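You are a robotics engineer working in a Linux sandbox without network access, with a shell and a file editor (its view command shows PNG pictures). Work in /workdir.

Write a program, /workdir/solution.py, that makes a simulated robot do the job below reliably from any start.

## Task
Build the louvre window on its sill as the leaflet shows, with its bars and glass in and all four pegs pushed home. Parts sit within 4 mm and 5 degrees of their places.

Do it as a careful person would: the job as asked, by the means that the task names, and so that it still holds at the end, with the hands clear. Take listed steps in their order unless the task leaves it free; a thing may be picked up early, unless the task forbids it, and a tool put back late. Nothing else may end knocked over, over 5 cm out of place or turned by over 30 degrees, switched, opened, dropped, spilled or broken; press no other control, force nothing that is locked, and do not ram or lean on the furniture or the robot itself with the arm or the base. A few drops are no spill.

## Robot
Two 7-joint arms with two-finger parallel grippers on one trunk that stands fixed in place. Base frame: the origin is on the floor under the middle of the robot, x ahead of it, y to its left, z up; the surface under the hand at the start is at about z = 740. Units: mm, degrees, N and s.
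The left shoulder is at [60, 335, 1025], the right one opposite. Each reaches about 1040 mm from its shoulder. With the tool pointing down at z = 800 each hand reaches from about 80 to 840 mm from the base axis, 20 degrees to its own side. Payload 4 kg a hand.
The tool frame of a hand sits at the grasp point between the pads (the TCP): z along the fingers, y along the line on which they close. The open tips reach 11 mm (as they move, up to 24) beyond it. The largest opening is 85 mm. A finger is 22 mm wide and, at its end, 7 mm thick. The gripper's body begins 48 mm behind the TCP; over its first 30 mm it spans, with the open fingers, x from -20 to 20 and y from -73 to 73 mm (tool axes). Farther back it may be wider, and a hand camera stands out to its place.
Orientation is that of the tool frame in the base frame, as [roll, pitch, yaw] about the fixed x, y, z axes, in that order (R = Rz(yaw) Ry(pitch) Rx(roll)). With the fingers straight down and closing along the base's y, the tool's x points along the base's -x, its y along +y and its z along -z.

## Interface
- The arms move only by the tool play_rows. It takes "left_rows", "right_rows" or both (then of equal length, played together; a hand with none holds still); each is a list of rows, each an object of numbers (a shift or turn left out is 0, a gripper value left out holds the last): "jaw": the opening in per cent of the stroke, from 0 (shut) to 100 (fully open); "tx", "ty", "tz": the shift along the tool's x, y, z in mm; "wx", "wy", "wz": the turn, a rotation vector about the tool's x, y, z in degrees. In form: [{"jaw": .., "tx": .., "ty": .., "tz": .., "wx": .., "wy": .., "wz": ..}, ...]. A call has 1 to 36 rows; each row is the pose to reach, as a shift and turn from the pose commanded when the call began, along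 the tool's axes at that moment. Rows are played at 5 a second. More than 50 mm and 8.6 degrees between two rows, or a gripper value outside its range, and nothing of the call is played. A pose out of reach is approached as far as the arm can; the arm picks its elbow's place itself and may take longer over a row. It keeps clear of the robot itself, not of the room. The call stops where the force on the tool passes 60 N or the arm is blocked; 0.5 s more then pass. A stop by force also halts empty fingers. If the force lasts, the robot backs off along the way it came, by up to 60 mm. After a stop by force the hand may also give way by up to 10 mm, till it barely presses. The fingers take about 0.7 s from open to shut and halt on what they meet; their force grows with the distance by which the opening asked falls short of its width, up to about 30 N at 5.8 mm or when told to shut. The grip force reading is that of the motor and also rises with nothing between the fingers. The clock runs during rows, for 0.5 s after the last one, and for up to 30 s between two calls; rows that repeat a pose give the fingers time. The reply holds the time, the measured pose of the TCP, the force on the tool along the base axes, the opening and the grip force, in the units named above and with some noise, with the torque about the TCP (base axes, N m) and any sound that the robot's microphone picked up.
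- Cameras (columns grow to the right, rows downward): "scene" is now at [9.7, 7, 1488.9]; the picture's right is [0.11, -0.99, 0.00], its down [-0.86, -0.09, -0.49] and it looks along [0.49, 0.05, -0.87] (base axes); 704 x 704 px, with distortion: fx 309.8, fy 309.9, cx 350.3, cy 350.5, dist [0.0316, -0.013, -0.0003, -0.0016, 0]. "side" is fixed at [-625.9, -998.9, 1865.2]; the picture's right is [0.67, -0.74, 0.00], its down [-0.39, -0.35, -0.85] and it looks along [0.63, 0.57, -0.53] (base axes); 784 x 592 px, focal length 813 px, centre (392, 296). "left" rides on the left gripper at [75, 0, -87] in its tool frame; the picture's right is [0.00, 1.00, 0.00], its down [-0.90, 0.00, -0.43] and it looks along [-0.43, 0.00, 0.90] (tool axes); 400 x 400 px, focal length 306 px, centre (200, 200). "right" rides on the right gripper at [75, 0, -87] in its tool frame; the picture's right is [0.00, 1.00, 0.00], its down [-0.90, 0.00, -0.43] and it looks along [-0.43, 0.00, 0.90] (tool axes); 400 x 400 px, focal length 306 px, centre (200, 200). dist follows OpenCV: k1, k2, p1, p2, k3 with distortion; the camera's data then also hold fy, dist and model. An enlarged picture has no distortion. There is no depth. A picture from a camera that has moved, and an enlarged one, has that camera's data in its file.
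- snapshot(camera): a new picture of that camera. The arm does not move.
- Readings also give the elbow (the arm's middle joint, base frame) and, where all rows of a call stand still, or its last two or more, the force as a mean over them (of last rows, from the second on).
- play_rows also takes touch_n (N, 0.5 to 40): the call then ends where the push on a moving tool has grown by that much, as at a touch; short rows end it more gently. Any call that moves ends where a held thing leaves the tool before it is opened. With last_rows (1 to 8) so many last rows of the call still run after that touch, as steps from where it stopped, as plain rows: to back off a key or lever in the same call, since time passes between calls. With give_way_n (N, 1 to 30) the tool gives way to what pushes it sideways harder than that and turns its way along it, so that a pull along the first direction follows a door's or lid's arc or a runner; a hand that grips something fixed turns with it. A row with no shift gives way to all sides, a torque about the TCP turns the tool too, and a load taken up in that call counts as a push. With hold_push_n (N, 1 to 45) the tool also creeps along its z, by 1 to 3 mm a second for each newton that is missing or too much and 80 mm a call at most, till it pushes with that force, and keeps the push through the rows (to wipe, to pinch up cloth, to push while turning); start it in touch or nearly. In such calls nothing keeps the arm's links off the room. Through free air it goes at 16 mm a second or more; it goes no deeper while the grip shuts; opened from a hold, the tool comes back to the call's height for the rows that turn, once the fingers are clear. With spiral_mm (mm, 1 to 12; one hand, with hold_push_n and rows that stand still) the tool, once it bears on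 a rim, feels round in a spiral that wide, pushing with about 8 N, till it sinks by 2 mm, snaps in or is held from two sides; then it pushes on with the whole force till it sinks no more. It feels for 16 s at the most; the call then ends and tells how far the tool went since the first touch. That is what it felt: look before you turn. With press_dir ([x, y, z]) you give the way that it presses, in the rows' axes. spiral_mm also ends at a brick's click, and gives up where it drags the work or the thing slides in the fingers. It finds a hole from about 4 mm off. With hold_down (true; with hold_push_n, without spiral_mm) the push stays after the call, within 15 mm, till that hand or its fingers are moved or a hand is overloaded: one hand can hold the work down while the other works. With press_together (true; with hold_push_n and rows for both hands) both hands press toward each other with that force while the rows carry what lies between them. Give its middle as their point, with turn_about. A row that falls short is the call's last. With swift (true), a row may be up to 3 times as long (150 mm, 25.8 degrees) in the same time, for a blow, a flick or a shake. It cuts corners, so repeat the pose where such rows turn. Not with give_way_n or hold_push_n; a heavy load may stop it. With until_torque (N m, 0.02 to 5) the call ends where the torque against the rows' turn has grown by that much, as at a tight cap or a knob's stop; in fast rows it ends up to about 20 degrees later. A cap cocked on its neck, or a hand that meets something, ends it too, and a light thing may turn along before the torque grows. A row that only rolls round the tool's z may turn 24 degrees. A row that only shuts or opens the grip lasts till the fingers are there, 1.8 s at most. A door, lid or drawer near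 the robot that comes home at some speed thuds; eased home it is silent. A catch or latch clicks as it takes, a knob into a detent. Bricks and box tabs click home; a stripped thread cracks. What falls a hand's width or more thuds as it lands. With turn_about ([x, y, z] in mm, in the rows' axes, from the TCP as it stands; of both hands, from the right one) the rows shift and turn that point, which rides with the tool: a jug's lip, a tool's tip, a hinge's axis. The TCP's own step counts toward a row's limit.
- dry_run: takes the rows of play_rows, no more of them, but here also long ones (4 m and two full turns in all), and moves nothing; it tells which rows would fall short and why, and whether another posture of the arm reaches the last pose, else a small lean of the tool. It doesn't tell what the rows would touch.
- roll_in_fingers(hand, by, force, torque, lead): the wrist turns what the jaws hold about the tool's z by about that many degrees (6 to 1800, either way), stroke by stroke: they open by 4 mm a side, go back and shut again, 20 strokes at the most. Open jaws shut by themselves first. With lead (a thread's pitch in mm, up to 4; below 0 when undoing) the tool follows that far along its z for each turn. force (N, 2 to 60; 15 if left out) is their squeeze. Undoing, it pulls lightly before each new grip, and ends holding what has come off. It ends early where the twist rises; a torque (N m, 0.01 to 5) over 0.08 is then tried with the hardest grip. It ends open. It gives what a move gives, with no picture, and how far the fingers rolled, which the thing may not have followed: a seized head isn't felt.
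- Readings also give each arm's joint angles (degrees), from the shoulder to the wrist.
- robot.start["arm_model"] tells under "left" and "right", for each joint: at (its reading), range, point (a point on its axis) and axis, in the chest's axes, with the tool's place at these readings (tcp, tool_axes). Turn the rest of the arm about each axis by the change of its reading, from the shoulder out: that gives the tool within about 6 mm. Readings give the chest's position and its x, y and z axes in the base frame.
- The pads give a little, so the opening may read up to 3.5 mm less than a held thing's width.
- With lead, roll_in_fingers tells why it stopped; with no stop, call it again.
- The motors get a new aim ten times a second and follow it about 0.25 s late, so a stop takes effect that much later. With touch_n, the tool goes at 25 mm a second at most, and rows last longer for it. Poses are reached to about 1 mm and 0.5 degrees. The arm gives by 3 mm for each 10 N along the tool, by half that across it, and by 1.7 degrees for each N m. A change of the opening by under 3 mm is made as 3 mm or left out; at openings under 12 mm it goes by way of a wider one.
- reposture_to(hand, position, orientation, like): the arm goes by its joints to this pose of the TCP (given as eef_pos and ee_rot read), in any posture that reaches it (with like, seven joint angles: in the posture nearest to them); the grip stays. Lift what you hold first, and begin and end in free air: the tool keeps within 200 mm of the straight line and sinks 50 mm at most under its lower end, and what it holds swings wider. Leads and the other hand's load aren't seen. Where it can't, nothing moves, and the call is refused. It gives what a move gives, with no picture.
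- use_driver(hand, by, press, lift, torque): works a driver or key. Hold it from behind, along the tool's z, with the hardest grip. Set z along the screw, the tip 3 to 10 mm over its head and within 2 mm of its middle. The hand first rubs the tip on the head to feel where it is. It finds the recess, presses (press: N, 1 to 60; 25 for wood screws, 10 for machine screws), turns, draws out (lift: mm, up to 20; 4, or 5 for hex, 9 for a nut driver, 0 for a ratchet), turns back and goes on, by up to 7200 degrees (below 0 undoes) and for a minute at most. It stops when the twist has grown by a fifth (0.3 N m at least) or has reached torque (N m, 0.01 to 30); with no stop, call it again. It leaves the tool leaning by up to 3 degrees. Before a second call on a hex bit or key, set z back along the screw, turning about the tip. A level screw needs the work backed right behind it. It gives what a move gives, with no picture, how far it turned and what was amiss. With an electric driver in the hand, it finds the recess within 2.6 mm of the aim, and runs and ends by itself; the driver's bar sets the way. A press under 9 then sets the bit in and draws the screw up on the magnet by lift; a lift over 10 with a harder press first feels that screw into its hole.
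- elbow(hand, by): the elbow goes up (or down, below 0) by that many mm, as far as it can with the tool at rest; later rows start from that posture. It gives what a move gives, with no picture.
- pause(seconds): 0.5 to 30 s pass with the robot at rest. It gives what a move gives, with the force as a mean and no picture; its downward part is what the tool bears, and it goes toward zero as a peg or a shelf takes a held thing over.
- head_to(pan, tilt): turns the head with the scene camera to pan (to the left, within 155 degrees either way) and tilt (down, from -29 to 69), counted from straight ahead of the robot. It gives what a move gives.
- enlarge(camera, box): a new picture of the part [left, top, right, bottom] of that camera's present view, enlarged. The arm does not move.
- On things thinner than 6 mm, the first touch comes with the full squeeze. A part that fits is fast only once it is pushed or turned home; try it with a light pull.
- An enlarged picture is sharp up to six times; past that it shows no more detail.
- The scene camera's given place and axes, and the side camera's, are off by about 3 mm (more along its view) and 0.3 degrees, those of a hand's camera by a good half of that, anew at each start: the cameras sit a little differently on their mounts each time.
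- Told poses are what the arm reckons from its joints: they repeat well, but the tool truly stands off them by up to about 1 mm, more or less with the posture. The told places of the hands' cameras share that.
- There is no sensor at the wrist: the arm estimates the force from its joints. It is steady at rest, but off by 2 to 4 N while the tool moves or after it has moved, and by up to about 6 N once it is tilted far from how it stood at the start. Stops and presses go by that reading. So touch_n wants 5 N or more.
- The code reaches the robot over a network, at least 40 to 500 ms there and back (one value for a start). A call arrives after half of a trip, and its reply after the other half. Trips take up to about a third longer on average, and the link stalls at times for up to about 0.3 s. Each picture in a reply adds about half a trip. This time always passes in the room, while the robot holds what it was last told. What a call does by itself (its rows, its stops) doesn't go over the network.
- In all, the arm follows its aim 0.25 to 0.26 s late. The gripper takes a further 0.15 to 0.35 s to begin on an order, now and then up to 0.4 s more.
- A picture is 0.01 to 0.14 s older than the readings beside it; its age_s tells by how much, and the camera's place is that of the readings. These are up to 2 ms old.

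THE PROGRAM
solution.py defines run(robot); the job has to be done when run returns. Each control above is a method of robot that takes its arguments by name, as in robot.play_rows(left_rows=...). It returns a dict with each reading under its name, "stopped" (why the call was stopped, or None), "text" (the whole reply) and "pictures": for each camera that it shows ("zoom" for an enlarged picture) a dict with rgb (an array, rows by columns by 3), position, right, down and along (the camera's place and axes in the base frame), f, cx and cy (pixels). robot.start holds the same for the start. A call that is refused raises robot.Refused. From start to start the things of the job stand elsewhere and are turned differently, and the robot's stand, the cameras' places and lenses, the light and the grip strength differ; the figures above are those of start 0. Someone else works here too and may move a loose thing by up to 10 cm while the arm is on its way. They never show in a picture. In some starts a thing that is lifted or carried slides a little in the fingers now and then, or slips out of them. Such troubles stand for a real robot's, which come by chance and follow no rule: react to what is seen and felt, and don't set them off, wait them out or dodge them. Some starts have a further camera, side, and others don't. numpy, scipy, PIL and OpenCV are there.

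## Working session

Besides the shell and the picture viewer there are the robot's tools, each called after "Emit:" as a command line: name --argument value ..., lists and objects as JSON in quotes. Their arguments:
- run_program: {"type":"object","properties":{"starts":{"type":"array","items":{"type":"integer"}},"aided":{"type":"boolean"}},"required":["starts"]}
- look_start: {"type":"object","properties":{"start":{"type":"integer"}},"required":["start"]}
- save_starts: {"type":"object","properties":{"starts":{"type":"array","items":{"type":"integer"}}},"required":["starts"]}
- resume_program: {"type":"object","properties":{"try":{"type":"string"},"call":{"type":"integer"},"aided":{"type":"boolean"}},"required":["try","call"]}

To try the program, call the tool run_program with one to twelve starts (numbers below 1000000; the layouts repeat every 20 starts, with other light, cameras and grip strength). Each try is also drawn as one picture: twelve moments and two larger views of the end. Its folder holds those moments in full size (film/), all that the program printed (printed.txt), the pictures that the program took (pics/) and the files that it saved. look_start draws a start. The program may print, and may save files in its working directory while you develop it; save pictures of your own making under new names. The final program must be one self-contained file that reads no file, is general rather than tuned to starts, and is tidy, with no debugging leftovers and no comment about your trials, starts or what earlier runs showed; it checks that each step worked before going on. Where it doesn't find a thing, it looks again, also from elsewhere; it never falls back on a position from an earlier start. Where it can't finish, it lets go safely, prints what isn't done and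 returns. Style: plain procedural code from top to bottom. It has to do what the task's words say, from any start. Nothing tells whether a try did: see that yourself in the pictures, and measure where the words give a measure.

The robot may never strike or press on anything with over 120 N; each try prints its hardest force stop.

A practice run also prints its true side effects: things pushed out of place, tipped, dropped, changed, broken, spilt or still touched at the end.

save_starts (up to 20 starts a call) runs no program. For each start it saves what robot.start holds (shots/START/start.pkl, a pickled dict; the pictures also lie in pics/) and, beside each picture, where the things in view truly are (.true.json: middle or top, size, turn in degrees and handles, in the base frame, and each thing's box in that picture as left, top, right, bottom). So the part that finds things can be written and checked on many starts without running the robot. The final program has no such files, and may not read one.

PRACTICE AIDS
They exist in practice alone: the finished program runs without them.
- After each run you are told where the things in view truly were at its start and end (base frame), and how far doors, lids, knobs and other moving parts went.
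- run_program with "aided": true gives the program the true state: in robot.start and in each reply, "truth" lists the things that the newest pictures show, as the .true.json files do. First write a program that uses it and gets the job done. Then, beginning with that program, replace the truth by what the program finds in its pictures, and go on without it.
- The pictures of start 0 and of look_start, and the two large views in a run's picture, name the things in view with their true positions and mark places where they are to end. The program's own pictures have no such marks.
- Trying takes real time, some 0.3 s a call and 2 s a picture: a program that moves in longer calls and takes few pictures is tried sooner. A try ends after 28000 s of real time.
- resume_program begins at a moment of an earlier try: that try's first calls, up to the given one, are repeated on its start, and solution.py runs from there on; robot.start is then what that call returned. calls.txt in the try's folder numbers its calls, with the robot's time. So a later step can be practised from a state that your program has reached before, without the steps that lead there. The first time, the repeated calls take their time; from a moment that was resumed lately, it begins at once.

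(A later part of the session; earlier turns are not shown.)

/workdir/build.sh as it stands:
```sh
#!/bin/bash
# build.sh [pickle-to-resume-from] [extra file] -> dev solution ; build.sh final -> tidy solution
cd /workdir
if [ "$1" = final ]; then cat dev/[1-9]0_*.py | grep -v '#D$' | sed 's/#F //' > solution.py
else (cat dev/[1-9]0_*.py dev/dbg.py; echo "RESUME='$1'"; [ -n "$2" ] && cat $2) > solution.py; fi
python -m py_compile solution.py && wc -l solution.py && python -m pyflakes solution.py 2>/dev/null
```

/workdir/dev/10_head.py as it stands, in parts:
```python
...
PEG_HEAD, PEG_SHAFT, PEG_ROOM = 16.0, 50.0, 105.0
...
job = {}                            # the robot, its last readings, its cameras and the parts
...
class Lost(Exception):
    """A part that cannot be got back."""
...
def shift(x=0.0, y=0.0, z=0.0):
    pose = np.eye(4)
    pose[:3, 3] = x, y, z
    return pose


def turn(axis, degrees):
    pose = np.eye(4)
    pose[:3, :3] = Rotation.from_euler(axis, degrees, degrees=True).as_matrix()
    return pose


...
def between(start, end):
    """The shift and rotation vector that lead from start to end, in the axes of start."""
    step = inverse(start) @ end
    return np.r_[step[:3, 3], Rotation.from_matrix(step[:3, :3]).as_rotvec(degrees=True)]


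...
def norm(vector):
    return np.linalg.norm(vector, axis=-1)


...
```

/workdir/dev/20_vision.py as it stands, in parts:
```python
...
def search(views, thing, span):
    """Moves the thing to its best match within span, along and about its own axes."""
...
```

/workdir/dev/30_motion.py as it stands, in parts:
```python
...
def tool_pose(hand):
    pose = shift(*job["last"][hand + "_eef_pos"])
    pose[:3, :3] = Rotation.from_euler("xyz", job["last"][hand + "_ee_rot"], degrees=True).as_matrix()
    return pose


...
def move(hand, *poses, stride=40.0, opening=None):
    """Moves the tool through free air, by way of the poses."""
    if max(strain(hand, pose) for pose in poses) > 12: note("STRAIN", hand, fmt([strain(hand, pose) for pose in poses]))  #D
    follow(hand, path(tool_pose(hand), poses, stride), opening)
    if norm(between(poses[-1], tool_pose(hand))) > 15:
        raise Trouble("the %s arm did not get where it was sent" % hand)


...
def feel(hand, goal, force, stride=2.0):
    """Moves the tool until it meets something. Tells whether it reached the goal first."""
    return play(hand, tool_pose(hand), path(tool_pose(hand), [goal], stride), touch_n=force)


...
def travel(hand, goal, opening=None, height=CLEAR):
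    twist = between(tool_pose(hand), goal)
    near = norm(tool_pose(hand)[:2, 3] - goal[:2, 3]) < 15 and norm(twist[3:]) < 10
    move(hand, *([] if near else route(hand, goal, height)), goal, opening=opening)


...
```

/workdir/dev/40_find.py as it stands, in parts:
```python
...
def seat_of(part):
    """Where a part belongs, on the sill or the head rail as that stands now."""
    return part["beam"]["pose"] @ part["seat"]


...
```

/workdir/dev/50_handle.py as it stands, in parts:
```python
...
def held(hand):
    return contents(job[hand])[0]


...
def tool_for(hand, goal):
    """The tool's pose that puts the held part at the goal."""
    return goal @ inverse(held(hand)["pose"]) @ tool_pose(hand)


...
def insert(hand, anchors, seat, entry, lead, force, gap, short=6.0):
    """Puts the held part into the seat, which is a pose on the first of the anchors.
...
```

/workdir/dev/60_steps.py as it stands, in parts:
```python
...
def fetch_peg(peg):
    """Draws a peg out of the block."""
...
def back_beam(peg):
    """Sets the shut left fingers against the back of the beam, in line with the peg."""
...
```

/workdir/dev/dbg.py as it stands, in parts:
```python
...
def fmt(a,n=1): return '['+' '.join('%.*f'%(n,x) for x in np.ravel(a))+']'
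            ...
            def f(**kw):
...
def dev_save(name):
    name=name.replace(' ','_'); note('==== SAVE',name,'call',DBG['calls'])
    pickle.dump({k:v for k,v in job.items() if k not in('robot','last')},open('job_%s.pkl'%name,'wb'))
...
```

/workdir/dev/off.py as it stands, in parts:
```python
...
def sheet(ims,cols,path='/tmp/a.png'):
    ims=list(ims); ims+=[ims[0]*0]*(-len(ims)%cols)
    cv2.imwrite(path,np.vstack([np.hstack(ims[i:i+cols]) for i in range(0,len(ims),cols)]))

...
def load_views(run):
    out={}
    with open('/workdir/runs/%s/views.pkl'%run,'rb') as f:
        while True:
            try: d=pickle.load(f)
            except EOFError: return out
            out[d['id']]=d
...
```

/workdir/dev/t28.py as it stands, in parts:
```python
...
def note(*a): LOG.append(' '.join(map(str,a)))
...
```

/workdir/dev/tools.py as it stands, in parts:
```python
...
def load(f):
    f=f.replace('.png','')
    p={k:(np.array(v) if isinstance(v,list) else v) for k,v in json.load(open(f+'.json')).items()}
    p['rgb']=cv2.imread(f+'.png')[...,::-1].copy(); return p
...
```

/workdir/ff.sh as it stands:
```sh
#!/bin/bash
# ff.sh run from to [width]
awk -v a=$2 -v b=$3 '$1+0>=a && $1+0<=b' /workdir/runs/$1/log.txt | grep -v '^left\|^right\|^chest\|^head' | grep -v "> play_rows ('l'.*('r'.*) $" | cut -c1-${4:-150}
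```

```bash
cd /workdir; ./ff.sh 071_start100 535 566 200; echo; ./ff.sh 071_start101 225 320 200 | grep -v " spot [bpjh]"
```

```text
537 backed [11.8 0.3 -2.2] [2.2 -0.3 0.6] [0.5, 30.2, -24.7, 72.4, 12.5, 79.8, 69.0] [269.1, 333.9, 1389.9]
540 sight [539, 540] [-0.6 0.4 -0.6 -0.0 0.3 -0.1] held [0.97] [0.97 0.00] anchors [1.00 1.00] ['[0.4 0.3 0.7]', '[-0.0 0.0 0.0]']
541 lined [-0.20 0.28 -0.16] [-0.11 0.15 0.06] [47.2, 50.3, -48.0, 47.7, 49.2, 91.1, 97.0]
541 in [-35.22 0.21 -0.04 -0.11 0.15 0.06] [-0.9 -0.4 -0.2]
542 in [0.03 0.14 0.07 -0.11 0.15 0.06] [0.0 -0.5 0.9]
542 press [0.0 0.0 0.0 0.0 0.0 0.0] [0.0 0.0 0.0 0.0 0.0 0.0] [0.0 0.0 0.0 0.0 0.0 0.0] [-179.8, 0.0, -93.4] [179.9, 14.4, 177.0]
543 press [0.0 0.0 0.0 0.0 0.1 0.0] [0.0 0.0 0.0 2.2 -0.2 -0.0] [-0.1 0.0 0.0 0.0 0.1 0.0] [-179.8, 0.0, -93.4] [179.9, 14.4, 177.0]
544 press [0.0 0.0 0.0 0.0 0.1 0.0] [-0.0 -0.0 -0.0 4.4 -0.4 -0.0] [-0.1 0.0 0.1 0.1 0.1 0.1] [-179.8, 0.0, -93.4] [179.9, 14.4, 177.0]
545 press [0.0 0.0 0.0 0.0 0.1 0.0] [-0.0 -0.0 0.0 6.6 -0.5 0.0] [-0.2 0.0 0.1 0.0 0.1 0.1] [-179.8, 0.0, -93.4] [179.9, 14.4, 177.0]
546 press [0.0 0.0 0.0 0.0 0.1 0.0] [-0.0 -0.0 0.0 8.8 -0.7 0.0] [0.0 0.1 0.0 0.0 0.0 0.1] [-179.8, 0.0, -93.4] [179.9, 14.4, 177.0]
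547 press [0.0 0.0 0.0 0.0 0.1 0.0] [0.0 0.0 0.0 11.0 -0.8 0.0] [-0.1 -0.2 0.0 0.0 0.0 0.1] [-179.8, 0.0, -93.4] [179.9, 14.4, 177.0]
548 press [0.0 0.0 0.0 0.0 0.1 0.0] [-0.0 -0.0 0.0 13.2 -1.0 0.1] [-0.1 -0.1 0.0 0.0 0.0 0.1] [-179.8, 0.0, -93.4] [179.9, 14.4, 177.0]
549 press [0.0 0.0 0.0 0.0 0.1 0.0] [-0.0 -0.0 0.0 15.4 -1.2 0.1] [0.0 0.0 0.0 0.0 0.0 0.1] [-179.8, 0.0, -93.4] [179.9, 14.4, 177.0]
550 press [0.0 0.0 0.0 0.0 0.1 0.0] [-0.0 -0.0 0.0 17.6 -1.3 0.1] [-0.1 0.0 0.1 0.0 0.1 0.1] [-179.8, 0.0, -93.4] [179.9, 14.4, 177.0]
551 press [0.0 0.0 0.0 0.0 0.1 0.0] [-0.0 -0.0 0.0 19.8 -1.5 0.1] [-0.1 -0.1 -0.1 0.0 0.0 0.0] [-179.8, 0.0, -93.4] [179.9, 14.4, 177.0]
552 press [0.0 0.0 0.0 0.0 0.1 0.0] [-0.0 -0.1 0.0 22.0 -1.6 0.1] [-0.2 0.0 -0.1 0.0 0.1 0.1] [-179.8, 0.0, -93.4] [179.9, 14.4, 177.0]
553 press [0.0 0.0 0.0 0.0 0.1 0.0] [-0.0 -0.1 0.0 24.1 -1.8 0.1] [-0.2 0.0 0.0 0.0 0.0 0.0] [-179.8, 0.0, -93.4] [179.9, 14.4, 177.0]
554 press [0.0 0.0 0.0 0.0 0.1 0.0] [-0.0 -0.1 0.0 26.3 -1.9 0.1] [-0.2 0.0 -0.1 0.0 0.0 0.0] [-179.8, 0.0, -93.4] [179.9, 14.4, 177.0]
555 press [0.0 0.0 0.0 0.0 0.1 0.0] [-0.0 -0.1 -0.0 28.5 -2.1 0.1] [-0.2 0.0 -0.1 0.0 0.0 0.0] [-179.8, 0.0, -93.4] [179.9, 14.4, 177.0]
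556 press [0.0 0.0 0.0 0.0 0.1 0.0] [-0.0 -0.1 -0.0 30.7 -2.3 0.1] [-0.1 0.0 -0.1 0.0 0.1 0.0] [-179.8, 0.0, -93.4] [179.9, 14.4, 177.0]
557 press [0.0 0.0 0.0 0.0 0.1 0.0] [-0.0 -0.1 -0.0 32.9 -2.4 0.1] [-0.2 0.0 -0.2 0.0 0.0 -0.1] [-179.8, 0.0, -93.4] [179.9, 14.4, 177.0]
558 press [0.0 0.0 0.0 0.0 0.1 0.0] [-0.0 -0.1 -0.1 35.1 -2.6 0.1] [-0.1 0.0 -0.1 0.0 0.1 -0.1] [-179.8, 0.0, -93.4] [179.9, 14.4, 177.0]
559 press [0.0 0.0 0.0 0.0 0.1 0.0] [-0.0 -0.1 -0.1 37.3 -2.7 0.1] [-0.2 0.0 -0.1 0.0 0.1 0.0] [-179.8, 0.0, -93.4] [179.9, 14.4, 177.0]
560 eased -0.0 of 0.0 [-0.1 -0.1 0.0 -36.9 2.9 -0.4] [-0.2 -0.4 -0.2 0.9 1.1 -1.1] [67.8, 43.5, 10.6, 49.2, 5.6, 81.2, 116.1]
561    > play_rows ('r', '[404.7 208.3 1016.8]', '[0.9 0.6 0.0]', 24.0)  heard: thud, thud, thud
565 reposture right [21.8, 14.0, 47.4, 69.7, -10.7, 100.5, 172.8] [162.1, -297.0, 1431.9]
566     -> [-49.5, 20.4, -60.2, 66.6, 18.1, 102.4, 144.8] [145.8, -442.8, 1420.9] [449.9 -409.7 1179.9][-179.90 -0.10 149.90]

225 press [0.0 0.0 0.0 10.1 -0.5 0.9] [-0.0 -0.0 0.1 0.5 0.2 -0.9] [0.0 -0.1 -0.2 -5.0 0.1 0.4] [-179.9, 0.4, -92.0] [179.9, 15.2, 178.2]
226 eased 10.1 of 0.0 [0.0 0.0 0.0 10.8 -0.1 0.8] [0.0 -0.1 0.1 -3.9 0.3 1.1] [39.1, 70.2, -45.7, 52.8, 61.2, 68.8, 96.6]
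227    > play_rows ('r', '[513.3 207.2 778.5]', '[-6.2 4.1 -0.1]', 24.3) 
229 SHORT right [-5.6 -3.8 1.9 -0.3 1.0 0.5] [39.8, 65.2, -47.8, 58.1, 60.4, 71.5, 92.4] 0
232 spot sill [232] [593.2 67.5 780.0][-0.00 0.00 -1.92] [-8.7 6.9 -0.0 -0.0 0.0 0.1] 0.47
233 spot sill [233] [587.1 66.8 780.0][-0.00 0.00 -4.72] [-14.8 6.0 -0.0 -0.0 -0.0 -2.7] 0.87
234 spot sill [234] [587.3 66.8 780.0][-0.00 0.00 -4.73] [0.2 0.0 -0.0 -0.0 -0.0 -0.0] 0.97
235 spot sill [235] [587.3 66.8 780.0][-0.00 0.00 -4.73] [0.0 0.0 -0.0 -0.0 -0.0 -0.0] 0.94
235 inspect peg 235 [-21.9 -2.4 -0.2 -0.0 -0.0 3.7] [0.53 0.56 0.67 0.93 0.96] 1.00
236 spot sill [236] [587.3 66.8 780.0][-0.00 0.00 -4.73] [-0.0 0.0 -0.0 -0.0 -0.0 0.0] 0.96
236 inspect peg 236 [-21.9 -2.4 -0.2 -0.0 -0.0 3.7] [0.52 0.52 0.64 0.93 0.96] 1.00
236 ==== SAVE peg1_1 call 236
240 check 240 0.84 359 0.97
243 check 243 0.99 118 1.00
246    > play_rows ('l', '[673.8 199.1 786.3]', '[0.5 1.0 -2.5]', 0.0) stopped in row 9 (left hand): TOUCH
247 backed [13.4 0.1 -2.8] [0.2 0.9 -2.3] [-2.6, 62.4, -35.5, 61.6, 34.7, 65.4, 62.9] [430.9, 352.9, 1223.0]
251 press [0.0 0.0 0.0 0.0 0.0 0.0] [0.0 0.0 0.0 0.0 0.0 0.0] [0.0 0.0 0.0 0.0 0.0 0.0] [-179.8, 0.2, -94.5] [159.9, 18.5, 168.5]
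252 press [0.0 0.0 0.0 1.3 -0.6 -1.0] [0.0 0.0 0.0 0.9 0.4 1.0] [0.5 0.3 -0.2 -0.4 -0.2 -1.3] [-179.8, 0.2, -94.5] [159.9, 18.5, 168.5]
253 press [0.0 0.0 0.0 5.6 -1.4 0.1] [0.0 0.1 -0.0 0.1 1.1 0.2] [0.3 0.3 0.1 -1.1 0.7 0.2] [-179.8, 0.2, -94.5] [159.9, 18.5, 168.5]
254 press [0.0 0.0 0.0 9.4 -0.4 -0.1] [0.0 0.1 -0.0 0.6 0.3 0.4] [0.3 0.3 -0.1 -1.8 0.1 1.1] [-179.8, 0.2, -94.5] [159.9, 18.5, 168.5]
255 press [0.0 0.0 0.0 13.9 -1.0 0.1] [0.0 0.1 -0.0 0.2 0.4 0.4] [0.3 0.4 0.1 -1.5 0.3 0.2] [-179.8, 0.2, -94.5] [159.9, 18.5, 168.5]
256 press [0.0 -0.1 0.0 18.0 -1.8 0.3] [0.0 0.3 -0.0 0.3 0.8 0.2] [0.2 0.3 0.1 -1.2 -0.6 0.5] [-179.8, 0.2, -94.5] [159.9, 18.5, 168.5]
257 press [0.0 0.0 0.0 21.8 -1.5 0.4] [0.0 0.3 0.0 0.7 0.2 0.0] [0.2 0.1 0.0 -2.5 -0.8 0.5] [-179.8, 0.2, -94.5] [159.9, 18.5, 168.5]
258 press [0.0 -0.1 0.0 25.9 -2.4 -0.1] [0.0 0.4 0.0 0.8 0.5 0.4] [0.2 0.2 -0.2 -0.8 -1.0 0.2] [-179.8, 0.2, -94.5] [159.9, 18.5, 168.5]
259 press [0.1 0.8 -0.5 28.3 -2.1 -0.3] [-0.1 -0.4 0.5 2.6 -0.2 0.7] [1.9 -0.7 0.7 -3.4 -0.6 2.2] [-179.8, 0.2, -94.5] [159.9, 18.3, 168.6]
260 press [0.2 0.2 -0.9 28.8 -2.2 0.0] [-0.3 -0.3 1.2 6.2 -0.7 0.8] [4.3 0.0 -0.2 -8.0 -1.3 2.4] [-179.8, 0.2, -94.5] [160.0, 18.0, 168.9]
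261 press [0.4 0.1 -0.5 29.3 -2.3 -0.1] [-0.8 -0.2 1.2 8.2 -1.2 1.3] [5.5 -0.2 -1.9 -10.5 -1.1 2.5] [-179.6, 0.1, -94.6] [160.0, 17.9, 169.0]
262 press [1.0 0.0 0.2 29.9 -2.2 -0.2] [-1.9 -0.1 0.5 10.1 -1.9 1.8] [6.2 -0.5 -1.9 -12.0 -1.2 2.2] [-179.6, 0.1, -94.6] [160.0, 17.8, 169.1]
263 press [1.1 0.0 0.3 30.2 -2.2 -0.1] [-3.5 0.0 0.0 12.0 -2.5 2.2] [10.6 -1.8 -2.9 -14.0 -0.8 1.6] [-179.3, 0.1, -94.6] [160.1, 17.6, 169.3]
264 press [1.1 0.0 0.4 30.3 -2.2 -0.1] [-5.2 -0.0 -0.7 14.2 -3.1 2.4] [14.4 -1.8 -2.9 -17.1 -2.3 2.9] [-179.0, 0.1, -94.6] [160.2, 17.4, 169.4]
265 press [1.0 0.0 0.4 30.3 -2.2 0.0] [-6.7 -0.0 -1.3 16.4 -4.0 2.8] [15.8 -1.9 -2.3 -18.0 -0.7 1.5] [-178.9, 0.1, -94.6] [160.2, 17.3, 169.6]
266 press [1.0 0.0 0.4 30.4 -2.2 0.0] [-8.2 -0.1 -1.8 18.6 -4.7 3.1] [19.3 -2.0 -3.2 -20.7 -0.7 1.3] [-178.7, 0.1, -94.6] [160.4, 17.3, 169.7]
267 press [1.0 0.0 0.5 30.6 -1.9 0.1] [-9.7 -0.0 -2.6 20.6 -5.7 3.1] [20.2 -1.7 -2.4 -23.3 -2.2 2.5] [-178.5, 0.1, -94.6] [160.5, 17.2, 169.8]
268 press [1.0 0.0 0.5 30.7 -2.0 0.2] [-11.2 0.0 -3.2 22.8 -6.7 3.4] [24.1 -3.0 -2.3 -25.2 -0.9 2.5] [-178.3, 0.1, -94.6] [160.4, 17.0, 170.0]
269 press [1.0 0.0 0.6 30.8 -2.0 0.2] [-12.7 -0.0 -3.9 25.0 -7.6 3.6] [26.3 -3.2 -2.7 -26.7 -0.6 1.6] [-178.1, 0.1, -94.6] [160.5, 16.8, 170.2]
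270 press [0.9 0.0 0.6 30.9 -2.1 0.3] [-14.1 -0.1 -4.6 27.1 -8.4 3.7] [30.2 -3.4 -3.0 -30.7 -1.5 2.5] [-177.9, 0.1, -94.6] [160.6, 16.6, 170.4]
271 press [0.9 0.0 0.6 30.9 -2.1 0.3] [-15.5 -0.1 -5.4 29.4 -9.4 3.9] [31.5 -3.2 -2.3 -33.2 -1.2 3.1] [-177.8, 0.1, -94.6] [160.6, 16.5, 170.6]
272 eased 30.1 of 27.9 [1.1 0.0 0.2 29.5 -2.5 -0.5] [5.5 0.5 -0.1 -1.0 1.5 2.5] [38.8, 57.4, -28.1, 80.3, 63.3, 32.7, 71.2]
277 spot sill [277] [587.8 66.8 780.0][-0.00 0.00 -5.01] [0.5 0.0 -0.0 -0.0 -0.0 -0.3] 0.91
277 inspect peg 277 [-0.1 -0.4 -0.1 -0.0 -0.0 0.2] [0.98] 1.00
281 ==== SAVE peg2_0 call 281
287 grip peg [2.0 -0.1 -0.2] [-1.9, 41.9, -33.3, 130.1, 70.4, 47.8, 65.9]
288 aside [0.0 0.0 0.0] roll -19
291 check 291 0.85 339 0.98
294 check 294 0.76 177 0.97
297 backed [13.5 -0.9 -2.7] [2.5 1.4 -3.0] [14.1, 70.4, -39.5, 47.3, 22.3, 61.0, 57.8] [445.0, 240.1, 1170.1]
300 sight [299, 300] [-0.8 0.2 -0.3 -0.0 0.7 0.0] held [1.00] [1.00 0.00] anchors [1.00 0.95] ['[-0.4 -0.1 -0.8]', '[0.0 0.1 0.0]']
302 lined [-0.07 0.33 0.20] [0.07 0.08 -0.25] [14.6, 47.4, -42.1, 112.3, 71.4, 43.2, 70.8]
302 in [-35.10 0.54 0.26 0.07 0.08 -0.25] [0.6 -0.2 -0.3]
303    > play_rows ('r', '[440.1 -58.7 777.0]', '[1.3 -0.1 0.1]', 14.4) stopped in row 4 (right hand): TOUCH
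304 in [-34.53 0.89 0.36 0.07 0.08 -0.25] [1.1 -0.2 -0.1]
308 sight [307, 308] [-0.4 0.5 -0.9 -0.0 0.3 0.1] held [0.97] [0.97 0.00] anchors [0.54 0.41] ['[0.2 0.3 0.3]', '[1.2 -0.0 0.7]']
308 TROUBLE the peg or its place is not to be seen where it should be
308 time_s: 615.8
308 ==== SAVE trouble308 call 308
314 spot sill [314] [580.9 63.0 780.0][-0.00 0.00 -4.25] [-6.5 -4.4 -0.0 -0.0 -0.0 0.8] 0.38
315 spot sill [315] [555.2 74.1 780.0][-0.00 0.00 6.34] [-33.1 4.4 -0.0 -0.0 -0.0 11.3] 0.94
316 spot sill [316] [555.4 74.1 780.0][-0.00 0.00 6.36] [0.2 -0.0 -0.0 -0.0 -0.0 0.0] 0.98
317 spot sill [317] [555.4 74.1 780.0][-0.00 0.00 6.35] [-0.0 0.0 -0.0 -0.0 0.0 -0.0] 0.99
317 ==== SAVE peg2_1 call 317
```

```bash
cd /workdir; cat > pr.py <<'E'
import sys,re,glob
import numpy as np
for d in sorted(sum((glob.glob('/workdir/runs/%s*'%a) for a in sys.argv[1:]),[])):
    print('==',d.split('/')[-1]); cur=[]
    for l in open(d+'/log.txt'):
        m=re.match(r'(\d+) press \[(.*?)\] \[(.*?)\] \[(.*?)\]',l)
        if m:
            g=np.array(m[2].split(),float); f=np.array(m[4].split(),float); cur.append((g[3]-g[0],np.linalg.norm(f[3:]),np.linalg.norm(f[:3])))
        elif ' eased ' in l:
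            k=max(1,len(cur)//9); print(l.split()[0],' '.join(l.split()[2:5]),'|',' '.join('%.0f:%.0f/%.0f'%c for c in cur[k::k]+cur[-1:])); cur=[]
E
python pr.py 071_start101 071_start103 071_start106
```

```text
== 071_start101
226 10.1 of 0.0 | 2:1/0 6:2/0 10:5/0 10:5/0
272 30.1 of 27.9 | 6:1/0 14:2/1 22:3/0 28:4/2 29:11/6 29:14/11 29:18/16 30:24/20 30:27/27 30:33/32 30:33/32
338 10.9 of 0.0 | 3:1/0 6:1/0 11:2/0 11:2/0
371 15.0 of 12.8 | 3:2/0 7:2/0 10:1/0 14:4/0 14:11/0 14:13/1 14:15/5 15:18/10 15:23/15 15:27/20 15:31/23 15:34/27 15:34/27
547 10.9 of 0.0 | 2:1/0 6:1/0 11:1/0 11:1/0
581 11.3 of 10.8 | 1:1/0 5:2/0 9:2/0 9:5/3 9:8/7 10:13/11 10:16/13 11:19/17 11:23/19 11:24/21 11:28/24 11:32/26 11:33/28 11:37/32 11:37/32
614 9.9 of 0.0 | 2:1/0 6:2/0 10:3/0 10:3/0
642 11.9 of 11.5 | 2:2/0 6:1/0 10:0/1 10:6/3 11:10/8 11:15/13 12:21/17 12:27/21 12:31/25 12:35/30 12:35/30
== 071_start103
209 5.0 of 0.0 | 0:3/0 0:8/1 2:7/0 3:11/3 5:14/5 5:14/5
253 43.4 of 41.7 | 6:3/0 6:9/2 9:10/5 18:10/10 26:11/14 35:11/10 42:14/8 43:19/8 43:25/12 43:29/19 43:36/25 43:36/25
291 8.9 of 0.0 | -0:4/0 -0:8/1 0:12/3 1:13/7 4:11/11 9:12/14 9:12/14
329 37.3 of 35.6 | 6:1/0 7:10/2 11:11/5 20:12/12 28:11/16 36:12/16 37:24/18 37:31/21 37:37/29 37:37/29
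498 5.0 of 0.0 | 0:3/2 0:6/4 0:10/9 2:12/11 5:12/12 5:17/16 5:17/16
539 46.2 of 45.3 | 7:1/0 7:8/5 8:14/10 8:18/14 14:20/21 19:22/21 28:22/22 35:23/22 42:26/24 46:31/26 46:34/28
576 11.9 of 0.0 | 2:4/1 2:5/4 4:7/6 7:11/9 12:12/12 12:12/12
609 38.8 of 38.5 | 2:1/0 7:1/0 7:6/4 8:8/8 9:12/11 15:13/14 18:13/13 22:14/13 27:13/12 31:12/13 35:14/14 38:16/14 38:22/17 38:28/22 39:34/28 39:34/28
== 071_start106
206 2.8 of 0.0 | 0:3/0 0:6/0 1:9/1 3:9/1 3:14/5 3:14/5
286 7.6 of 5.0 | 5:6/2 17:10/2 19:19/20 30:24/25 40:27/21 0:0/0 6:7/1 7:14/9 7:24/20 8:34/28 8:34/28
323 0.7 of 0.0 | 0:4/0 0:8/1 0:10/4 1:14/8 1:14/8
365 49.2 of 48.0 | 5:2/0 6:10/3 7:15/8 11:19/16 15:25/23 25:25/27 34:25/20 41:27/18 48:21/22 49:31/31 49:35/32
556 10.4 of 0.0 | 2:1/0 6:0/0 10:2/0 10:2/0
589 11.9 of 11.5 | 2:1/0 7:1/0 10:1/0 10:4/4 11:7/7 11:10/9 11:13/11 11:15/14 11:18/16 11:20/18 12:23/21 12:25/21 12:28/25 12:30/26 12:34/30 12:34/30
626 8.3 of 0.0 | 1:3/1 1:6/3 4:6/5 5:10/8 8:11/10 8:11/10
660 43.0 of 41.9 | 2:1/0 6:0/0 8:5/2 8:10/7 11:12/9 16:14/11 20:14/11 24:14/10 28:13/10 32:13/10 37:13/11 41:13/11 42:18/13 42:24/18 42:30/23 43:34/28 43:34/28
```

```bash
cd /workdir; for d in runs/0[3-7]*; do n=$(grep -c "inspect peg" $d/log.txt 2>/dev/null); if [ "${n:-0}" -gt 3 ]; then echo -n "$(basename $d): "; python - $d <<'E'
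import sys,re
out=[];last=None;first=False
for l in open(sys.argv[1]+'/log.txt'):
    m=re.search(r'SAVE (peg\d_\d+)',l)
    if m: last=m[1]; first=True
    m=re.search(r'inspect peg \d+ \[(\S+)',l)
    if m and first and last: 
        first=False
        if float(m[1])<-2.5: out.append('%s:%.0f'%(last[3:],float(m[1])))
print(' '.join(out))
E
fi; done
```

```text
034_start46: 4_0:-40
035_start40: 1_0:-43 1_1:-39 1_2:-30 1_3:-31 1_4:-30 1_5:-31 1_6:-30
035_start41: 1_0:-9 1_1:-3 1_2:-3 1_3:-3 1_4:-3 1_5:-3 2_0:-9
035_start43: 1_0:-33 2_0:-37
035_start45: 1_0:-38 2_0:-37
035_start49: 1_0:-40 2_0:-42
035_start52: 1_0:-42 1_1:-6 1_2:-6 1_3:-5 2_0:-39
035_start53: 1_0:-43 1_1:-16 1_2:-15 1_3:-14 1_4:-14 1_5:-14 1_6:-13
035_start54: 1_0:-9 2_0:-9 3_0:-5 4_0:-5
035_start56: 1_0:-38 2_0:-43 2_1:-8 2_2:-6
038_start70: 1_2:-4 1_3:-20 1_6:-8
040_start61: 1_0:-10 2_0:-8 3_0:-4 3_1:-4 3_2:-4 3_3:-4 3_4:-4 3_5:-4 3_6:-4 3_7:-4 3_8:-4
040_start77: 1_0:-40 2_0:-31 3_0:-6 3_1:-6 3_2:-6 3_3:-6 3_4:-6 3_5:-6 3_6:-6 3_7:-6 3_8:-6
040_start79: 1_0:-36 2_0:-38 2_1:-38 2_2:-38 2_3:-38 2_4:-38 2_5:-38 2_6:-38 2_7:-38 2_8:-38
043_start66: 1_0:-38 2_3:-40
045_start22: 1_0:-38 2_0:-38 3_0:-39 4_0:-39
045_start55: 1_0:-41 2_0:-38
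045_start71: 1_0:-39 2_0:-40 4_0:-38
050_start80: 1_0:-42 1_1:-42 2_0:-38 3_0:-11
050_start81: 1_0:-9 2_0:-29
050_start86: 1_0:-38 2_0:-43 3_0:-39 4_0:-41
050_start92: 1_0:-38 2_0:-38 3_0:-42 4_0:-40
050_start93: 1_0:-37 2_0:-42 3_0:-39 4_0:-40
050_start96: 1_0:-38 2_0:-41 3_0:-38 4_0:-43
068_start86: 2_0:-34 2_2:-35
070_start86: 2_1:-9
071_start100: 1_0:-38 2_0:-38 3_0:-20
071_start101: 1_0:-22 2_1:-7 3_0:-5 4_0:-6
071_start102: 1_0:-32 2_0:-38 3_0:-38 4_0:-40
071_start103: 1_0:-36 2_0:-29 3_0:-39 4_0:-32
071_start104: 1_0:-38 2_0:-42 3_0:-39 4_0:-39
071_start105: 1_0:-42 2_0:-42 3_0:-36 4_0:-37
071_start106: 1_0:-38 2_0:-42 3_0:-6 4_0:-36
071_start107: 1_0:-42 2_0:-42 3_0:-39 4_0:-40
```

```bash
cd /workdir; for d in runs/0[3-7]*; do n=$(grep -c "inspect peg" $d/log.txt 2>/dev/null); if [ "${n:-0}" -gt 3 ]; then echo -n "$(basename $d): "; python - $d <<'E'
import sys,re
out=[];last=None;first=False;roll='?';rot='?';lined=''
for l in open(sys.argv[1]+'/log.txt'):
    m=re.search(r'SAVE (peg\d_\d+)',l)
    if m: last=m[1]; first=True; rot=None; lined=''
    m=re.search(r'aside .* roll (\S+)',l)
    if m: roll=m[1]
    m=re.search(r' in \[(\S+) (\S+) (\S+)',l)
    if m: lined='%.1f,%.1f'%(float(m[2]),float(m[3]))
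    m=re.search(r' press .*\[(\S+), (\S+), (\S+)\]$',l)
    if m and rot is None: rot='%.0f'%((float(m[1]))%360-180)
    m=re.search(r'inspect peg \d+ \[(\S+) (\S+) (\S+)',l)
    if m and first and last: 
        first=False
        if lined: out.append('%s:%.0f(r%s/%s z%s)'%(last[3:],float(m[1]),roll,rot,m[3]))
print(' '.join(out))
E
fi; done
```

```text
034_start46: 4_0:-40(r0/0 z0.2)
035_start40: 1_0:-43(r0/-0 z-0.1)
035_start41: 1_0:-9(r-10/-0 z0.3) 2_0:-9(r-19/0 z0.4)
035_start43: 1_0:-33(r0/0 z0.2) 2_0:-37(r0/0 z-0.2)
035_start45: 1_0:-38(r0/1 z0.3) 2_0:-37(r0/0 z0.3)
035_start49: 1_0:-40(r0/-0 z0.2) 2_0:-42(r0/-0 z-0.0)
035_start52: 1_0:-42(r0/0 z0.0) 2_0:-39(r0/0 z0.2)
035_start53: 1_0:-43(r0/-0 z-0.1)
035_start54: 1_0:-9(r-10/0 z0.3) 2_0:-9(r-10/-0 z0.3) 3_0:-5(r-19/-0 z-0.6) 4_0:-5(r-27/0 z-0.5)
035_start56: 1_0:-38(r0/-0 z0.3) 2_0:-43(r0/0 z-0.1)
038_start70: 
040_start61: 1_0:-10(r-10/0 z0.3) 2_0:-8(r-19/0 z0.5) 3_0:-4(r-19/-10 z-0.6)
040_start77: 1_0:-40(r0/0 z0.2) 2_0:-31(r0/0 z0.3) 3_0:-6(r0/-10 z-0.7)
040_start79: 1_0:-36(r10/0 z0.5) 2_0:-38(r10/0 z0.3)
043_start66: 1_0:-38(r0/-0 z0.4) 2_3:-40(r0/0 z0.1)
045_start22: 1_0:-38(r0/-1 z0.3) 2_0:-38(r0/-0 z0.3) 3_0:-39(r0/-0 z0.4) 4_0:-39(r0/0 z0.3)
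045_start55: 1_0:-41(r0/0 z0.1) 2_0:-38(r0/0 z0.3)
045_start71: 1_0:-39(r0/-0 z0.3) 2_0:-40(r0/-0 z0.1) 3_0:-2(r0/-10 z-0.4) 4_0:-38(r0/0 z0.5)
050_start80: 1_0:-42(r0/0 z0.0) 2_0:-38(r0/0 z0.3)
050_start81: 1_0:-9(r-10/0 z0.4) 2_0:-29(r-19/0 z-0.1)
050_start86: 1_0:-38(r0/0 z0.3) 2_0:-43(r0/0 z-0.1) 3_0:-39(r0/0 z0.3) 4_0:-41(r0/0 z0.1)
050_start92: 1_0:-38(r0/0 z0.3) 2_0:-38(r0/-0 z0.3) 3_0:-42(r0/0 z-0.0) 4_0:-40(r0/0 z0.2)
050_start93: 1_0:-37(r0/0 z0.5) 2_0:-42(r0/-0 z-0.0) 3_0:-39(r0/-0 z0.4) 4_0:-40(r0/-0 z0.2)
050_start96: 1_0:-38(r0/0 z0.3) 2_0:-41(r0/0 z0.0) 3_0:-38(r0/-0 z0.4) 4_0:-43(r0/-0 z-0.3)
068_start86: 
070_start86: 2_1:-9(r?/-0 z0.4)
071_start100: 1_0:-38(r0/0 z0.3) 2_0:-38(r0/-0 z0.3) 3_0:-20(r0/-0 z0.1)
071_start101: 1_0:-22(r-10/-0 z-0.2) 2_1:-7(r-19/-0 z0.0) 3_0:-5(r-19/-0 z-0.5) 4_0:-6(r-27/0 z-0.7)
071_start102: 1_0:-32(r0/-0 z0.3) 2_0:-38(r0/0 z-0.2) 3_0:-38(r0/0 z0.4) 4_0:-40(r0/0 z0.2)
071_start103: 1_0:-36(r0/0 z0.5) 2_0:-29(r0/0 z-0.1) 3_0:-39(r0/-0 z0.3) 4_0:-32(r10/-0 z0.3)
071_start104: 1_0:-38(r0/0 z0.3) 2_0:-42(r0/1 z-0.0) 3_0:-39(r0/-0 z0.4) 4_0:-39(r0/1 z0.3)
071_start105: 1_0:-42(r0/0 z0.0) 2_0:-42(r0/-0 z0.0) 3_0:-36(r0/-0 z0.7) 4_0:-37(r0/0 z0.5)
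071_start106: 1_0:-38(r0/0 z0.4) 2_0:-42(r0/0 z-0.0) 3_0:-6(r0/-10 z-0.7) 4_0:-36(r0/-0 z0.8)
071_start107: 1_0:-42(r0/0 z0.0) 2_0:-42(r0/0 z-0.1) 3_0:-39(r10/0 z0.3) 4_0:-40(r10/-0 z0.2)
```

```bash
cd /workdir; grep -n "sight" runs/071_start101/log.txt | tail -3 | cut -c1-60; grep -n "sight" runs/071_start103/log.txt | tail -2 | cut -c1-60; grep "spot peg block" runs/071_start103/log.txt | cut -c1-50; cat dev/v.py
```

```text
316:505 sight [504, 505] [0.4 0.4 -5.1 -0.5 -0.7 0.0] held [
339:540 sight [539, 540] [-1.3 0.3 -0.0 0.0 0.5 0.1] held [1
396:608 sight [607, 608] [-1.7 0.1 -0.3 0.0 0.5 0.1] held [0
317:488 sight [487, 488] [-0.6 0.2 -0.3 0.0 0.4 0.1] held [0
398:566 sight [565, 566] [-0.8 -0.0 0.1 0.1 0.3 0.2] held [1
11 spot peg block [11] [489.2 -347.1 777.0][-0.00 
12 spot peg block [12] [489.3 -347.1 777.0][-0.00 
178 spot peg block [178] [491.8 -340.8 777.0][-0.0
179 spot peg block [179] [491.9 -340.7 777.0][-0.0
183 spot peg block [183] [490.8 -340.8 777.0][-0.0
261 spot peg block [261] [491.7 -341.5 777.0][-0.0
262 spot peg block [262] [491.8 -341.6 777.0][-0.0
266 spot peg block [266] [491.1 -341.4 777.0][-0.0
470 spot peg block [470] [491.5 -341.4 777.0][-0.0
471 spot peg block [471] [491.7 -341.3 777.0][-0.0
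473 spot peg block [473] [491.0 -341.8 777.0][-0.0
548 spot peg block [548] [491.5 -341.9 777.0][-0.0
549 spot peg block [549] [491.7 -341.7 777.0][-0.0
551 spot peg block [551] [490.7 -341.5 777.0][-0.0
exec(open('/workdir/dev/off.py').read())
V=load_views(sys.argv[1]); ids=[int(x) for x in sys.argv[2].split(',')]; size=int(sys.argv[3]) if len(sys.argv)>3 else 400
ims=[cv2.resize(cv2.imdecode(V[i]['rgb'],1),(size,size)) for i in ids]
for im,i in zip(ims,ids): cv2.putText(im,str(i),(5,20),0,.7,(0,255,255),2)
sheet(ims,min(4,len(ims)))
```

```bash
cd /workdir; python - <<'E'
exec(open('/workdir/dev/off.py').read())
ims=[]
for r,ids in(('071_start101',[607]),('071_start103',[565,183])):
    V=load_views(r); ims+=[cv2.resize(cv2.imdecode(V[i]['rgb'],1),(520,520),interpolation=cv2.INTER_CUBIC) for i in ids]
sheet(ims,3)
E
python -c "
import json,glob
f=sorted(glob.glob('/workdir/shots/*/pics/*scene.true.json')+glob.glob('/workdir/shots/*/*scene.true.json'))[0]
d=json.load(open(f)); 
for t in (d if isinstance(d,list) else d.get('things',d)):
    if 'peg' in str(t): print(t); break
"
```

```text
{'name': 'frame peg', 'centre': [627.0, -328.0, 763.0], 'size': [15.0, 15.0, 66.0], 'yaw': -115.0, 'tilt': 90, 'foot_top_z': [755.0, 772.0], 'box': [479, 304, 485, 312]}
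```

View /tmp/a.png

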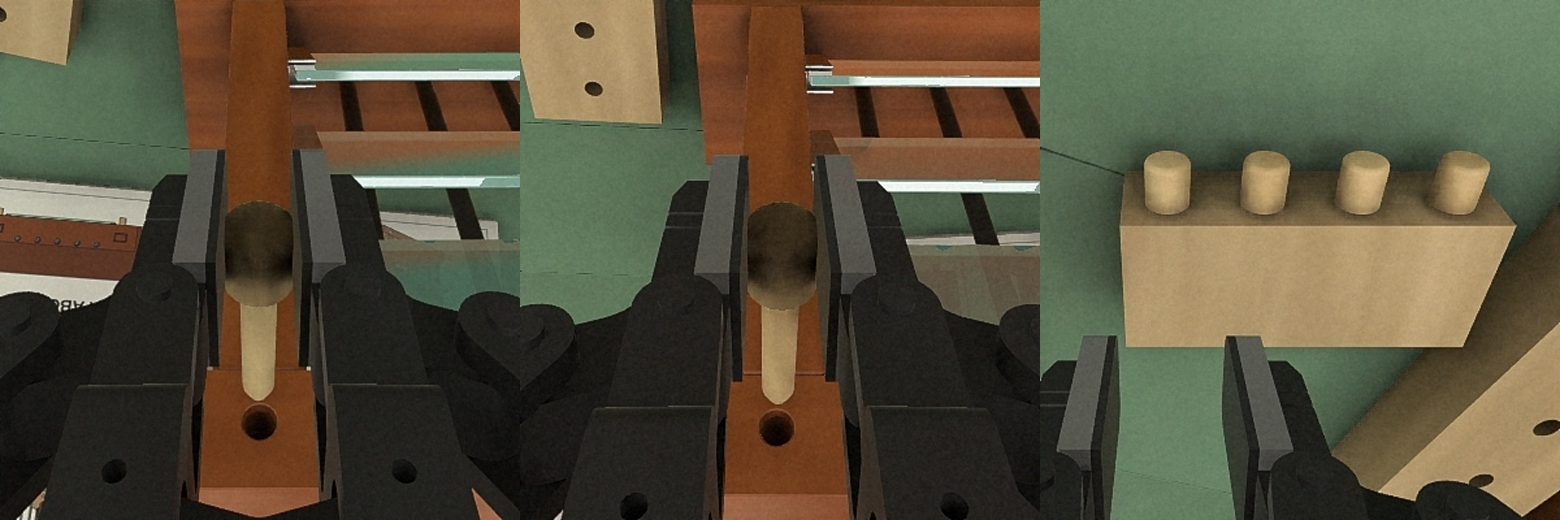

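```bash
cd /workdir; grep SAVE runs/071_start101/log.txt | tail -4; cat > dev/hook2.py <<'E'
def dev_hook():
    hand='right'
    peg=[p for p in job['pegs'] if 'seat' in p and not p['home']][0]
    fetch_peg(peg)
    seat = seat_of(peg)
    start = seat @ shift(30 - PEG_SHAFT)
    goal = tool_for(hand, start @ shift(-50))
    beside = tool_for(hand, seat @ shift(-70, -230 - peg["seat"][1, 3], 50))
    travel(hand, beside, height=max(tool_pose(hand)[2, 3], beside[2, 3]))
    move(hand, goal)
    back_beam(peg)
    insert(hand, [peg["beam"]], start, (-30, 0, 0), (PEG_SHAFT, 0, 0), 8, gap=20, short=25.5)
    dev_save('inserted')
    def go(x,r):
        g=tool_for(hand,seat@turn('x',r)@shift(x))
        ok=feel(hand,g,6,stride=2.0)
        b=between(seat,peg['pose'])
        note('probe r',r,'net',r-peg['roll'],'x',x,ok,fmt(b),fmt(job['last']['right_force']),fmt(job['last']['right_wrist_torque'],2),fmt(job['last']['left_force']))
        return ok or abs(b[0]-x)<1.5
    for r in list(range(0,80,8))+[40,0,-8,-16,-22,-27]:
        if not(go(-22,r) and go(-16,r) and go(-47,r) and go(-22,r)): break
    raise Lost('done')
def stand_down(): pass
E
./build.sh /workdir/runs/071_start101/job_peg4_0.pkl dev/hook2.py
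```

```text
523 ==== SAVE peg3_0 call 523
554 ==== SAVE peg3_1 call 554
591 ==== SAVE peg4_0 call 591
621 ==== SAVE peg4_1 call 621
1946 solution.py
```

Emit:
resume_program --try "071_start101" --call 591

```text
start 101: the program ran to its end; ended at 1309 s after 45 calls; force stops 0; side effects: vent peg3 is still touched; picture: runs/072_start101/film.png
truly, at the start (base frame, mm): window sill middle [602.0, 60.0, 760.0], turned -92.0 degrees; left jamb middle [464.0, 300.0, 885.0], turned -87.0 degrees; right jamb middle [583.0, 319.0, 885.0], turned -87.0 degrees; burglar bar middle [372.0, -192.0, 875.0], turned -99.0 degrees; burglar bar middle [415.0, -193.0, 875.0], turned -99.0 degrees; burglar bar middle [455.0, -205.0, 875.0], turned -99.0 degrees; burglar bar middle [498.0, -206.0, 875.0], turned -99.0 degrees; burglar bar middle [537.0, -217.0, 875.0], turned -99.0 degrees; glass blade middle [488.0, 497.0, 788.0], turned -14.0 degrees; glass blade middle [479.0, 463.0, 788.0], turned -14.0 degrees; glass blade middle [470.0, 428.0, 788.0], turned -14.0 degrees; head rail middle [443.0, 63.0, 756.0], turned -79.0 degrees; frame peg middle [421.0, -322.0, 763.0], turned -117.0 degrees; frame peg middle [407.0, -350.0, 763.0], turned -117.0 degrees; frame peg middle [393.0, -379.0, 763.0], turned -117.0 degrees; frame peg middle [378.0, -407.0, 763.0], turned -117.0 degrees
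truly, at the end (base frame, mm): window sill middle [557.0, 74.0, 760.0], turned -83.0 degrees; left jamb middle [507.0, 201.0, 885.0], turned -83.0 degrees; right jamb middle [539.0, -62.0, 885.0], turned -83.0 degrees; burglar bar middle [533.0, 160.0, 877.0], turned -75.0 degrees; burglar bar middle [538.0, 116.0, 877.0], turned -74.0 degrees; burglar bar middle [543.0, 72.0, 877.0], turned -74.0 degrees; burglar bar middle [549.0, 29.0, 877.0], turned -74.0 degrees; burglar bar middle [554.0, -15.0, 877.0], turned -74.0 degrees; glass blade middle [511.0, 68.0, 951.0], turned -83.0 degrees; glass blade middle [511.0, 68.0, 885.0], turned -83.0 degrees; glass blade middle [511.0, 70.0, 819.0], turned -83.0 degrees; head rail middle [524.0, 71.0, 1006.0], turned -83.0 degrees; frame peg middle [477.0, 204.0, 764.0], turned -76.0 degrees; frame peg middle [528.0, -69.0, 764.0], turned -83.0 degrees; frame peg middle [492.0, 207.0, 1004.0], turned -83.0 degrees; frame peg middle [509.0, -72.0, 1005.0], turned -80.0 degrees
Stopping, as done.
Not in place: peg.
```

```bash
cd /workdir; grep "probe\|SAVE\| in " runs/072_start101/log.txt | cut -c1-200
```

```text
18 in [-35.35 -0.35 0.50 0.01 0.28 -0.02] [2.5 -0.9 0.1]
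19 in [4.32 -0.47 0.85 0.01 0.28 -0.02] [0.0 0.8 0.2]
19 ==== SAVE inserted call 19
20 probe r 0 net 27 x -22 True [-22.4 0.0 0.1 0.0 -0.2 -0.0] [3.9 1.0 -0.2] [-0.42 0.52 -0.05] [0.4 1.4 -0.2]
21 probe r 0 net 27 x -16 True [-15.4 -0.2 0.3 0.0 -0.2 -0.1] [-0.3 1.2 0.0] [-0.58 -0.02 -0.22] [0.3 1.2 -0.2]
22 probe r 0 net 27 x -47 True [-47.4 0.4 0.1 0.0 0.3 -0.1] [3.4 0.6 -0.7] [-0.30 0.52 0.01] [0.5 1.5 -0.2]
23 probe r 0 net 27 x -22 True [-21.9 0.2 -0.5 0.0 0.3 -0.1] [0.7 0.8 1.2] [-0.38 0.14 -0.01] [0.2 1.3 -0.1]
24 probe r 8 net 35 x -22 True [-22.0 -0.1 0.3 8.0 -0.2 -0.0] [1.8 0.0 -0.3] [-0.38 0.32 -0.04] [0.2 1.5 -0.3]
25 probe r 8 net 35 x -16 True [-16.6 -0.3 0.2 8.0 -0.2 -0.0] [0.3 0.4 0.2] [-0.48 0.15 -0.07] [0.2 1.2 -0.3]
26 probe r 8 net 35 x -47 True [-46.7 -0.3 -0.4 8.4 0.3 -0.0] [2.5 1.1 0.8] [-0.36 0.44 0.01] [0.1 1.4 -0.3]
27 probe r 8 net 35 x -22 True [-21.7 0.1 0.1 7.9 -0.1 -0.0] [1.2 0.5 0.9] [-0.50 0.20 -0.02] [0.4 1.3 -0.6]
28 probe r 16 net 43 x -22 True [-22.4 0.3 -0.4 15.9 -0.1 0.2] [1.8 0.6 0.3] [-0.33 0.25 -0.08] [0.9 0.9 -0.3]
29 probe r 16 net 43 x -16 True [-16.1 0.4 -0.5 15.9 -0.1 0.2] [0.3 -0.1 0.5] [-0.39 0.04 -0.08] [0.7 1.4 -0.2]
30 probe r 16 net 43 x -47 True [-46.7 0.5 0.3 15.9 -0.1 -0.2] [3.1 0.1 0.7] [-0.21 0.48 0.09] [0.4 1.1 -0.5]
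31 probe r 16 net 43 x -22 True [-22.4 -0.3 -0.5 16.2 0.4 -0.2] [1.8 0.9 0.6] [-0.42 0.30 0.04] [0.7 1.2 -0.7]
32 probe r 24 net 51 x -22 True [-21.7 0.1 0.0 24.1 -0.2 0.2] [1.0 0.7 1.9] [-0.45 0.21 -0.02] [0.5 1.5 -0.3]
33 probe r 24 net 51 x -16 True [-16.1 0.1 0.3 24.0 0.3 0.2] [-0.4 1.0 1.2] [-0.52 0.00 -0.14] [0.7 1.3 -0.6]
34 probe r 24 net 51 x -47 True [-47.2 -0.2 -0.4 23.9 0.1 -0.3] [1.9 0.3 2.3] [-0.29 0.35 0.12] [0.5 1.4 -0.3]
35 probe r 24 net 51 x -22 True [-21.3 0.1 0.1 24.0 -0.2 0.2] [-0.7 -0.4 0.6] [-0.28 0.01 0.03] [0.3 1.3 -0.2]
36 probe r 32 net 59 x -22 True [-22.5 0.4 0.7 31.8 0.1 -0.1] [2.5 1.7 2.4] [-0.59 0.38 0.13] [0.1 1.6 0.3]
37 probe r 32 net 59 x -16 True [-16.1 0.3 -0.4 32.3 0.0 -0.0] [0.4 0.5 1.2] [-0.51 0.00 -0.07] [0.4 1.4 0.2]
38 probe r 32 net 59 x -47 True [-47.1 -0.4 0.0 31.8 -0.0 -0.0] [3.9 0.6 0.9] [-0.19 0.43 0.29] [0.3 1.2 0.1]
39 probe r 32 net 59 x -22 True [-22.1 0.1 -0.3 31.8 0.1 -0.1] [0.4 2.0 0.9] [-0.62 -0.02 0.10] [0.3 1.4 0.2]
40 probe r 40 net 67 x -22 True [-21.2 -0.4 0.4 40.2 -0.4 0.0] [0.9 0.8 0.4] [-0.35 0.23 0.12] [0.8 2.0 0.3]
41    > play_rows ('r', '[474.2 -83.0 1014.5]', '[-0.1 0.8 -0.3]', 14.4) stopped in row 4 (right hand): TOUCH
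42 probe r 40 net 67 x -16 False [-19.9 -0.3 0.2 40.1 0.1 -0.1] [0.0 0.8 -0.3] [-0.48 0.23 0.05] [-1.5 1.2 -0.4]
stopped in row 4 (right hand): the force on the tool changed by as much as was asked; the commanded pose now lies on the row's line, as far along as the tool got
42 ==== SAVE trouble42 call 42
```

```bash
cd /workdir; sed -n '608,612p' runs/072_start101/calls.txt; cat > dev/hook2.py <<'E'
def dev_hook():
    hand='right'
    peg=held(hand); seat = seat_of(peg)
    def go(x,r):
        g=tool_for(hand,seat@turn('x',r)@shift(x))
        for _ in range(2):
            ok=feel(hand,g,7,stride=2.0)
            b=between(seat,peg['pose'])
            note('probe r',r,'net',r-peg['roll'],'x',x,ok,fmt(b),fmt(job['last']['right_force']),fmt(job['last']['right_wrist_torque'],2),fmt(job['last']['left_force']))
            if ok or abs(b[0]-x)<1.5: return True
    for r in (45,53,60,66,72):
        if not(go(-47,r) and go(-22,r)): raise Lost('bit')
    for r in (40,0,-8,-16,-22,-27,-32):
        if not(go(-22,r) and go(-16,r)): raise Lost('bit deep')
    for r in (-12,-14,-16,-18,-20,-22,-24,-27):
        if not(go(-47,r) and go(-30,r)): break
    raise Lost('done')
def stand_down(): pass
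E
./build.sh /workdir/runs/072_start101/job_inserted.pkl dev/hook2.py
```

```text
608 1240.3 s play_rows
609 1241.5 s play_rows
610 1246.5 s play_rows
611 1248.3 s play_rows
612 1250.1 s play_rows
1941 solution.py
```

Emit:
resume_program --try "072_start101" --call 610

```text
start 101: the program ran to its end; ended at 1262 s after 10 calls; force stops 0; side effects: vent peg3 is still touched; picture: runs/073_start101/film.png
truly, at the start (base frame, mm): window sill middle [602.0, 60.0, 760.0], turned -92.0 degrees; left jamb middle [464.0, 300.0, 885.0], turned -87.0 degrees; right jamb middle [583.0, 319.0, 885.0], turned -87.0 degrees; burglar bar middle [372.0, -192.0, 875.0], turned -99.0 degrees; burglar bar middle [415.0, -193.0, 875.0], turned -99.0 degrees; burglar bar middle [455.0, -205.0, 875.0], turned -99.0 degrees; burglar bar middle [498.0, -206.0, 875.0], turned -99.0 degrees; burglar bar middle [537.0, -217.0, 875.0], turned -99.0 degrees; glass blade middle [488.0, 497.0, 788.0], turned -14.0 degrees; glass blade middle [479.0, 463.0, 788.0], turned -14.0 degrees; glass blade middle [470.0, 428.0, 788.0], turned -14.0 degrees; head rail middle [443.0, 63.0, 756.0], turned -79.0 degrees; frame peg middle [421.0, -322.0, 763.0], turned -117.0 degrees; frame peg middle [407.0, -350.0, 763.0], turned -117.0 degrees; frame peg middle [393.0, -379.0, 763.0], turned -117.0 degrees; frame peg middle [378.0, -407.0, 763.0], turned -117.0 degrees
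truly, at the end (base frame, mm): window sill middle [557.0, 74.0, 760.0], turned -83.0 degrees; left jamb middle [507.0, 201.0, 885.0], turned -83.0 degrees; right jamb middle [540.0, -61.0, 885.0], turned -83.0 degrees; burglar bar middle [533.0, 160.0, 877.0], turned -75.0 degrees; burglar bar middle [538.0, 116.0, 877.0], turned -74.0 degrees; burglar bar middle [544.0, 72.0, 877.0], turned -74.0 degrees; burglar bar middle [549.0, 29.0, 877.0], turned -74.0 degrees; burglar bar middle [555.0, -15.0, 877.0], turned -74.0 degrees; glass blade middle [512.0, 68.0, 951.0], turned -83.0 degrees; glass blade middle [512.0, 68.0, 885.0], turned -83.0 degrees; glass blade middle [511.0, 70.0, 819.0], turned -83.0 degrees; head rail middle [525.0, 71.0, 1006.0], turned -83.0 degrees; frame peg middle [477.0, 204.0, 764.0], turned -76.0 degrees; frame peg middle [528.0, -69.0, 764.0], turned -83.0 degrees; frame peg middle [492.0, 207.0, 1004.0], turned -83.0 degrees; frame peg middle [491.0, -73.0, 1006.0], turned -64.0 degrees
Stopping, as bit.
Not in place: peg.
```

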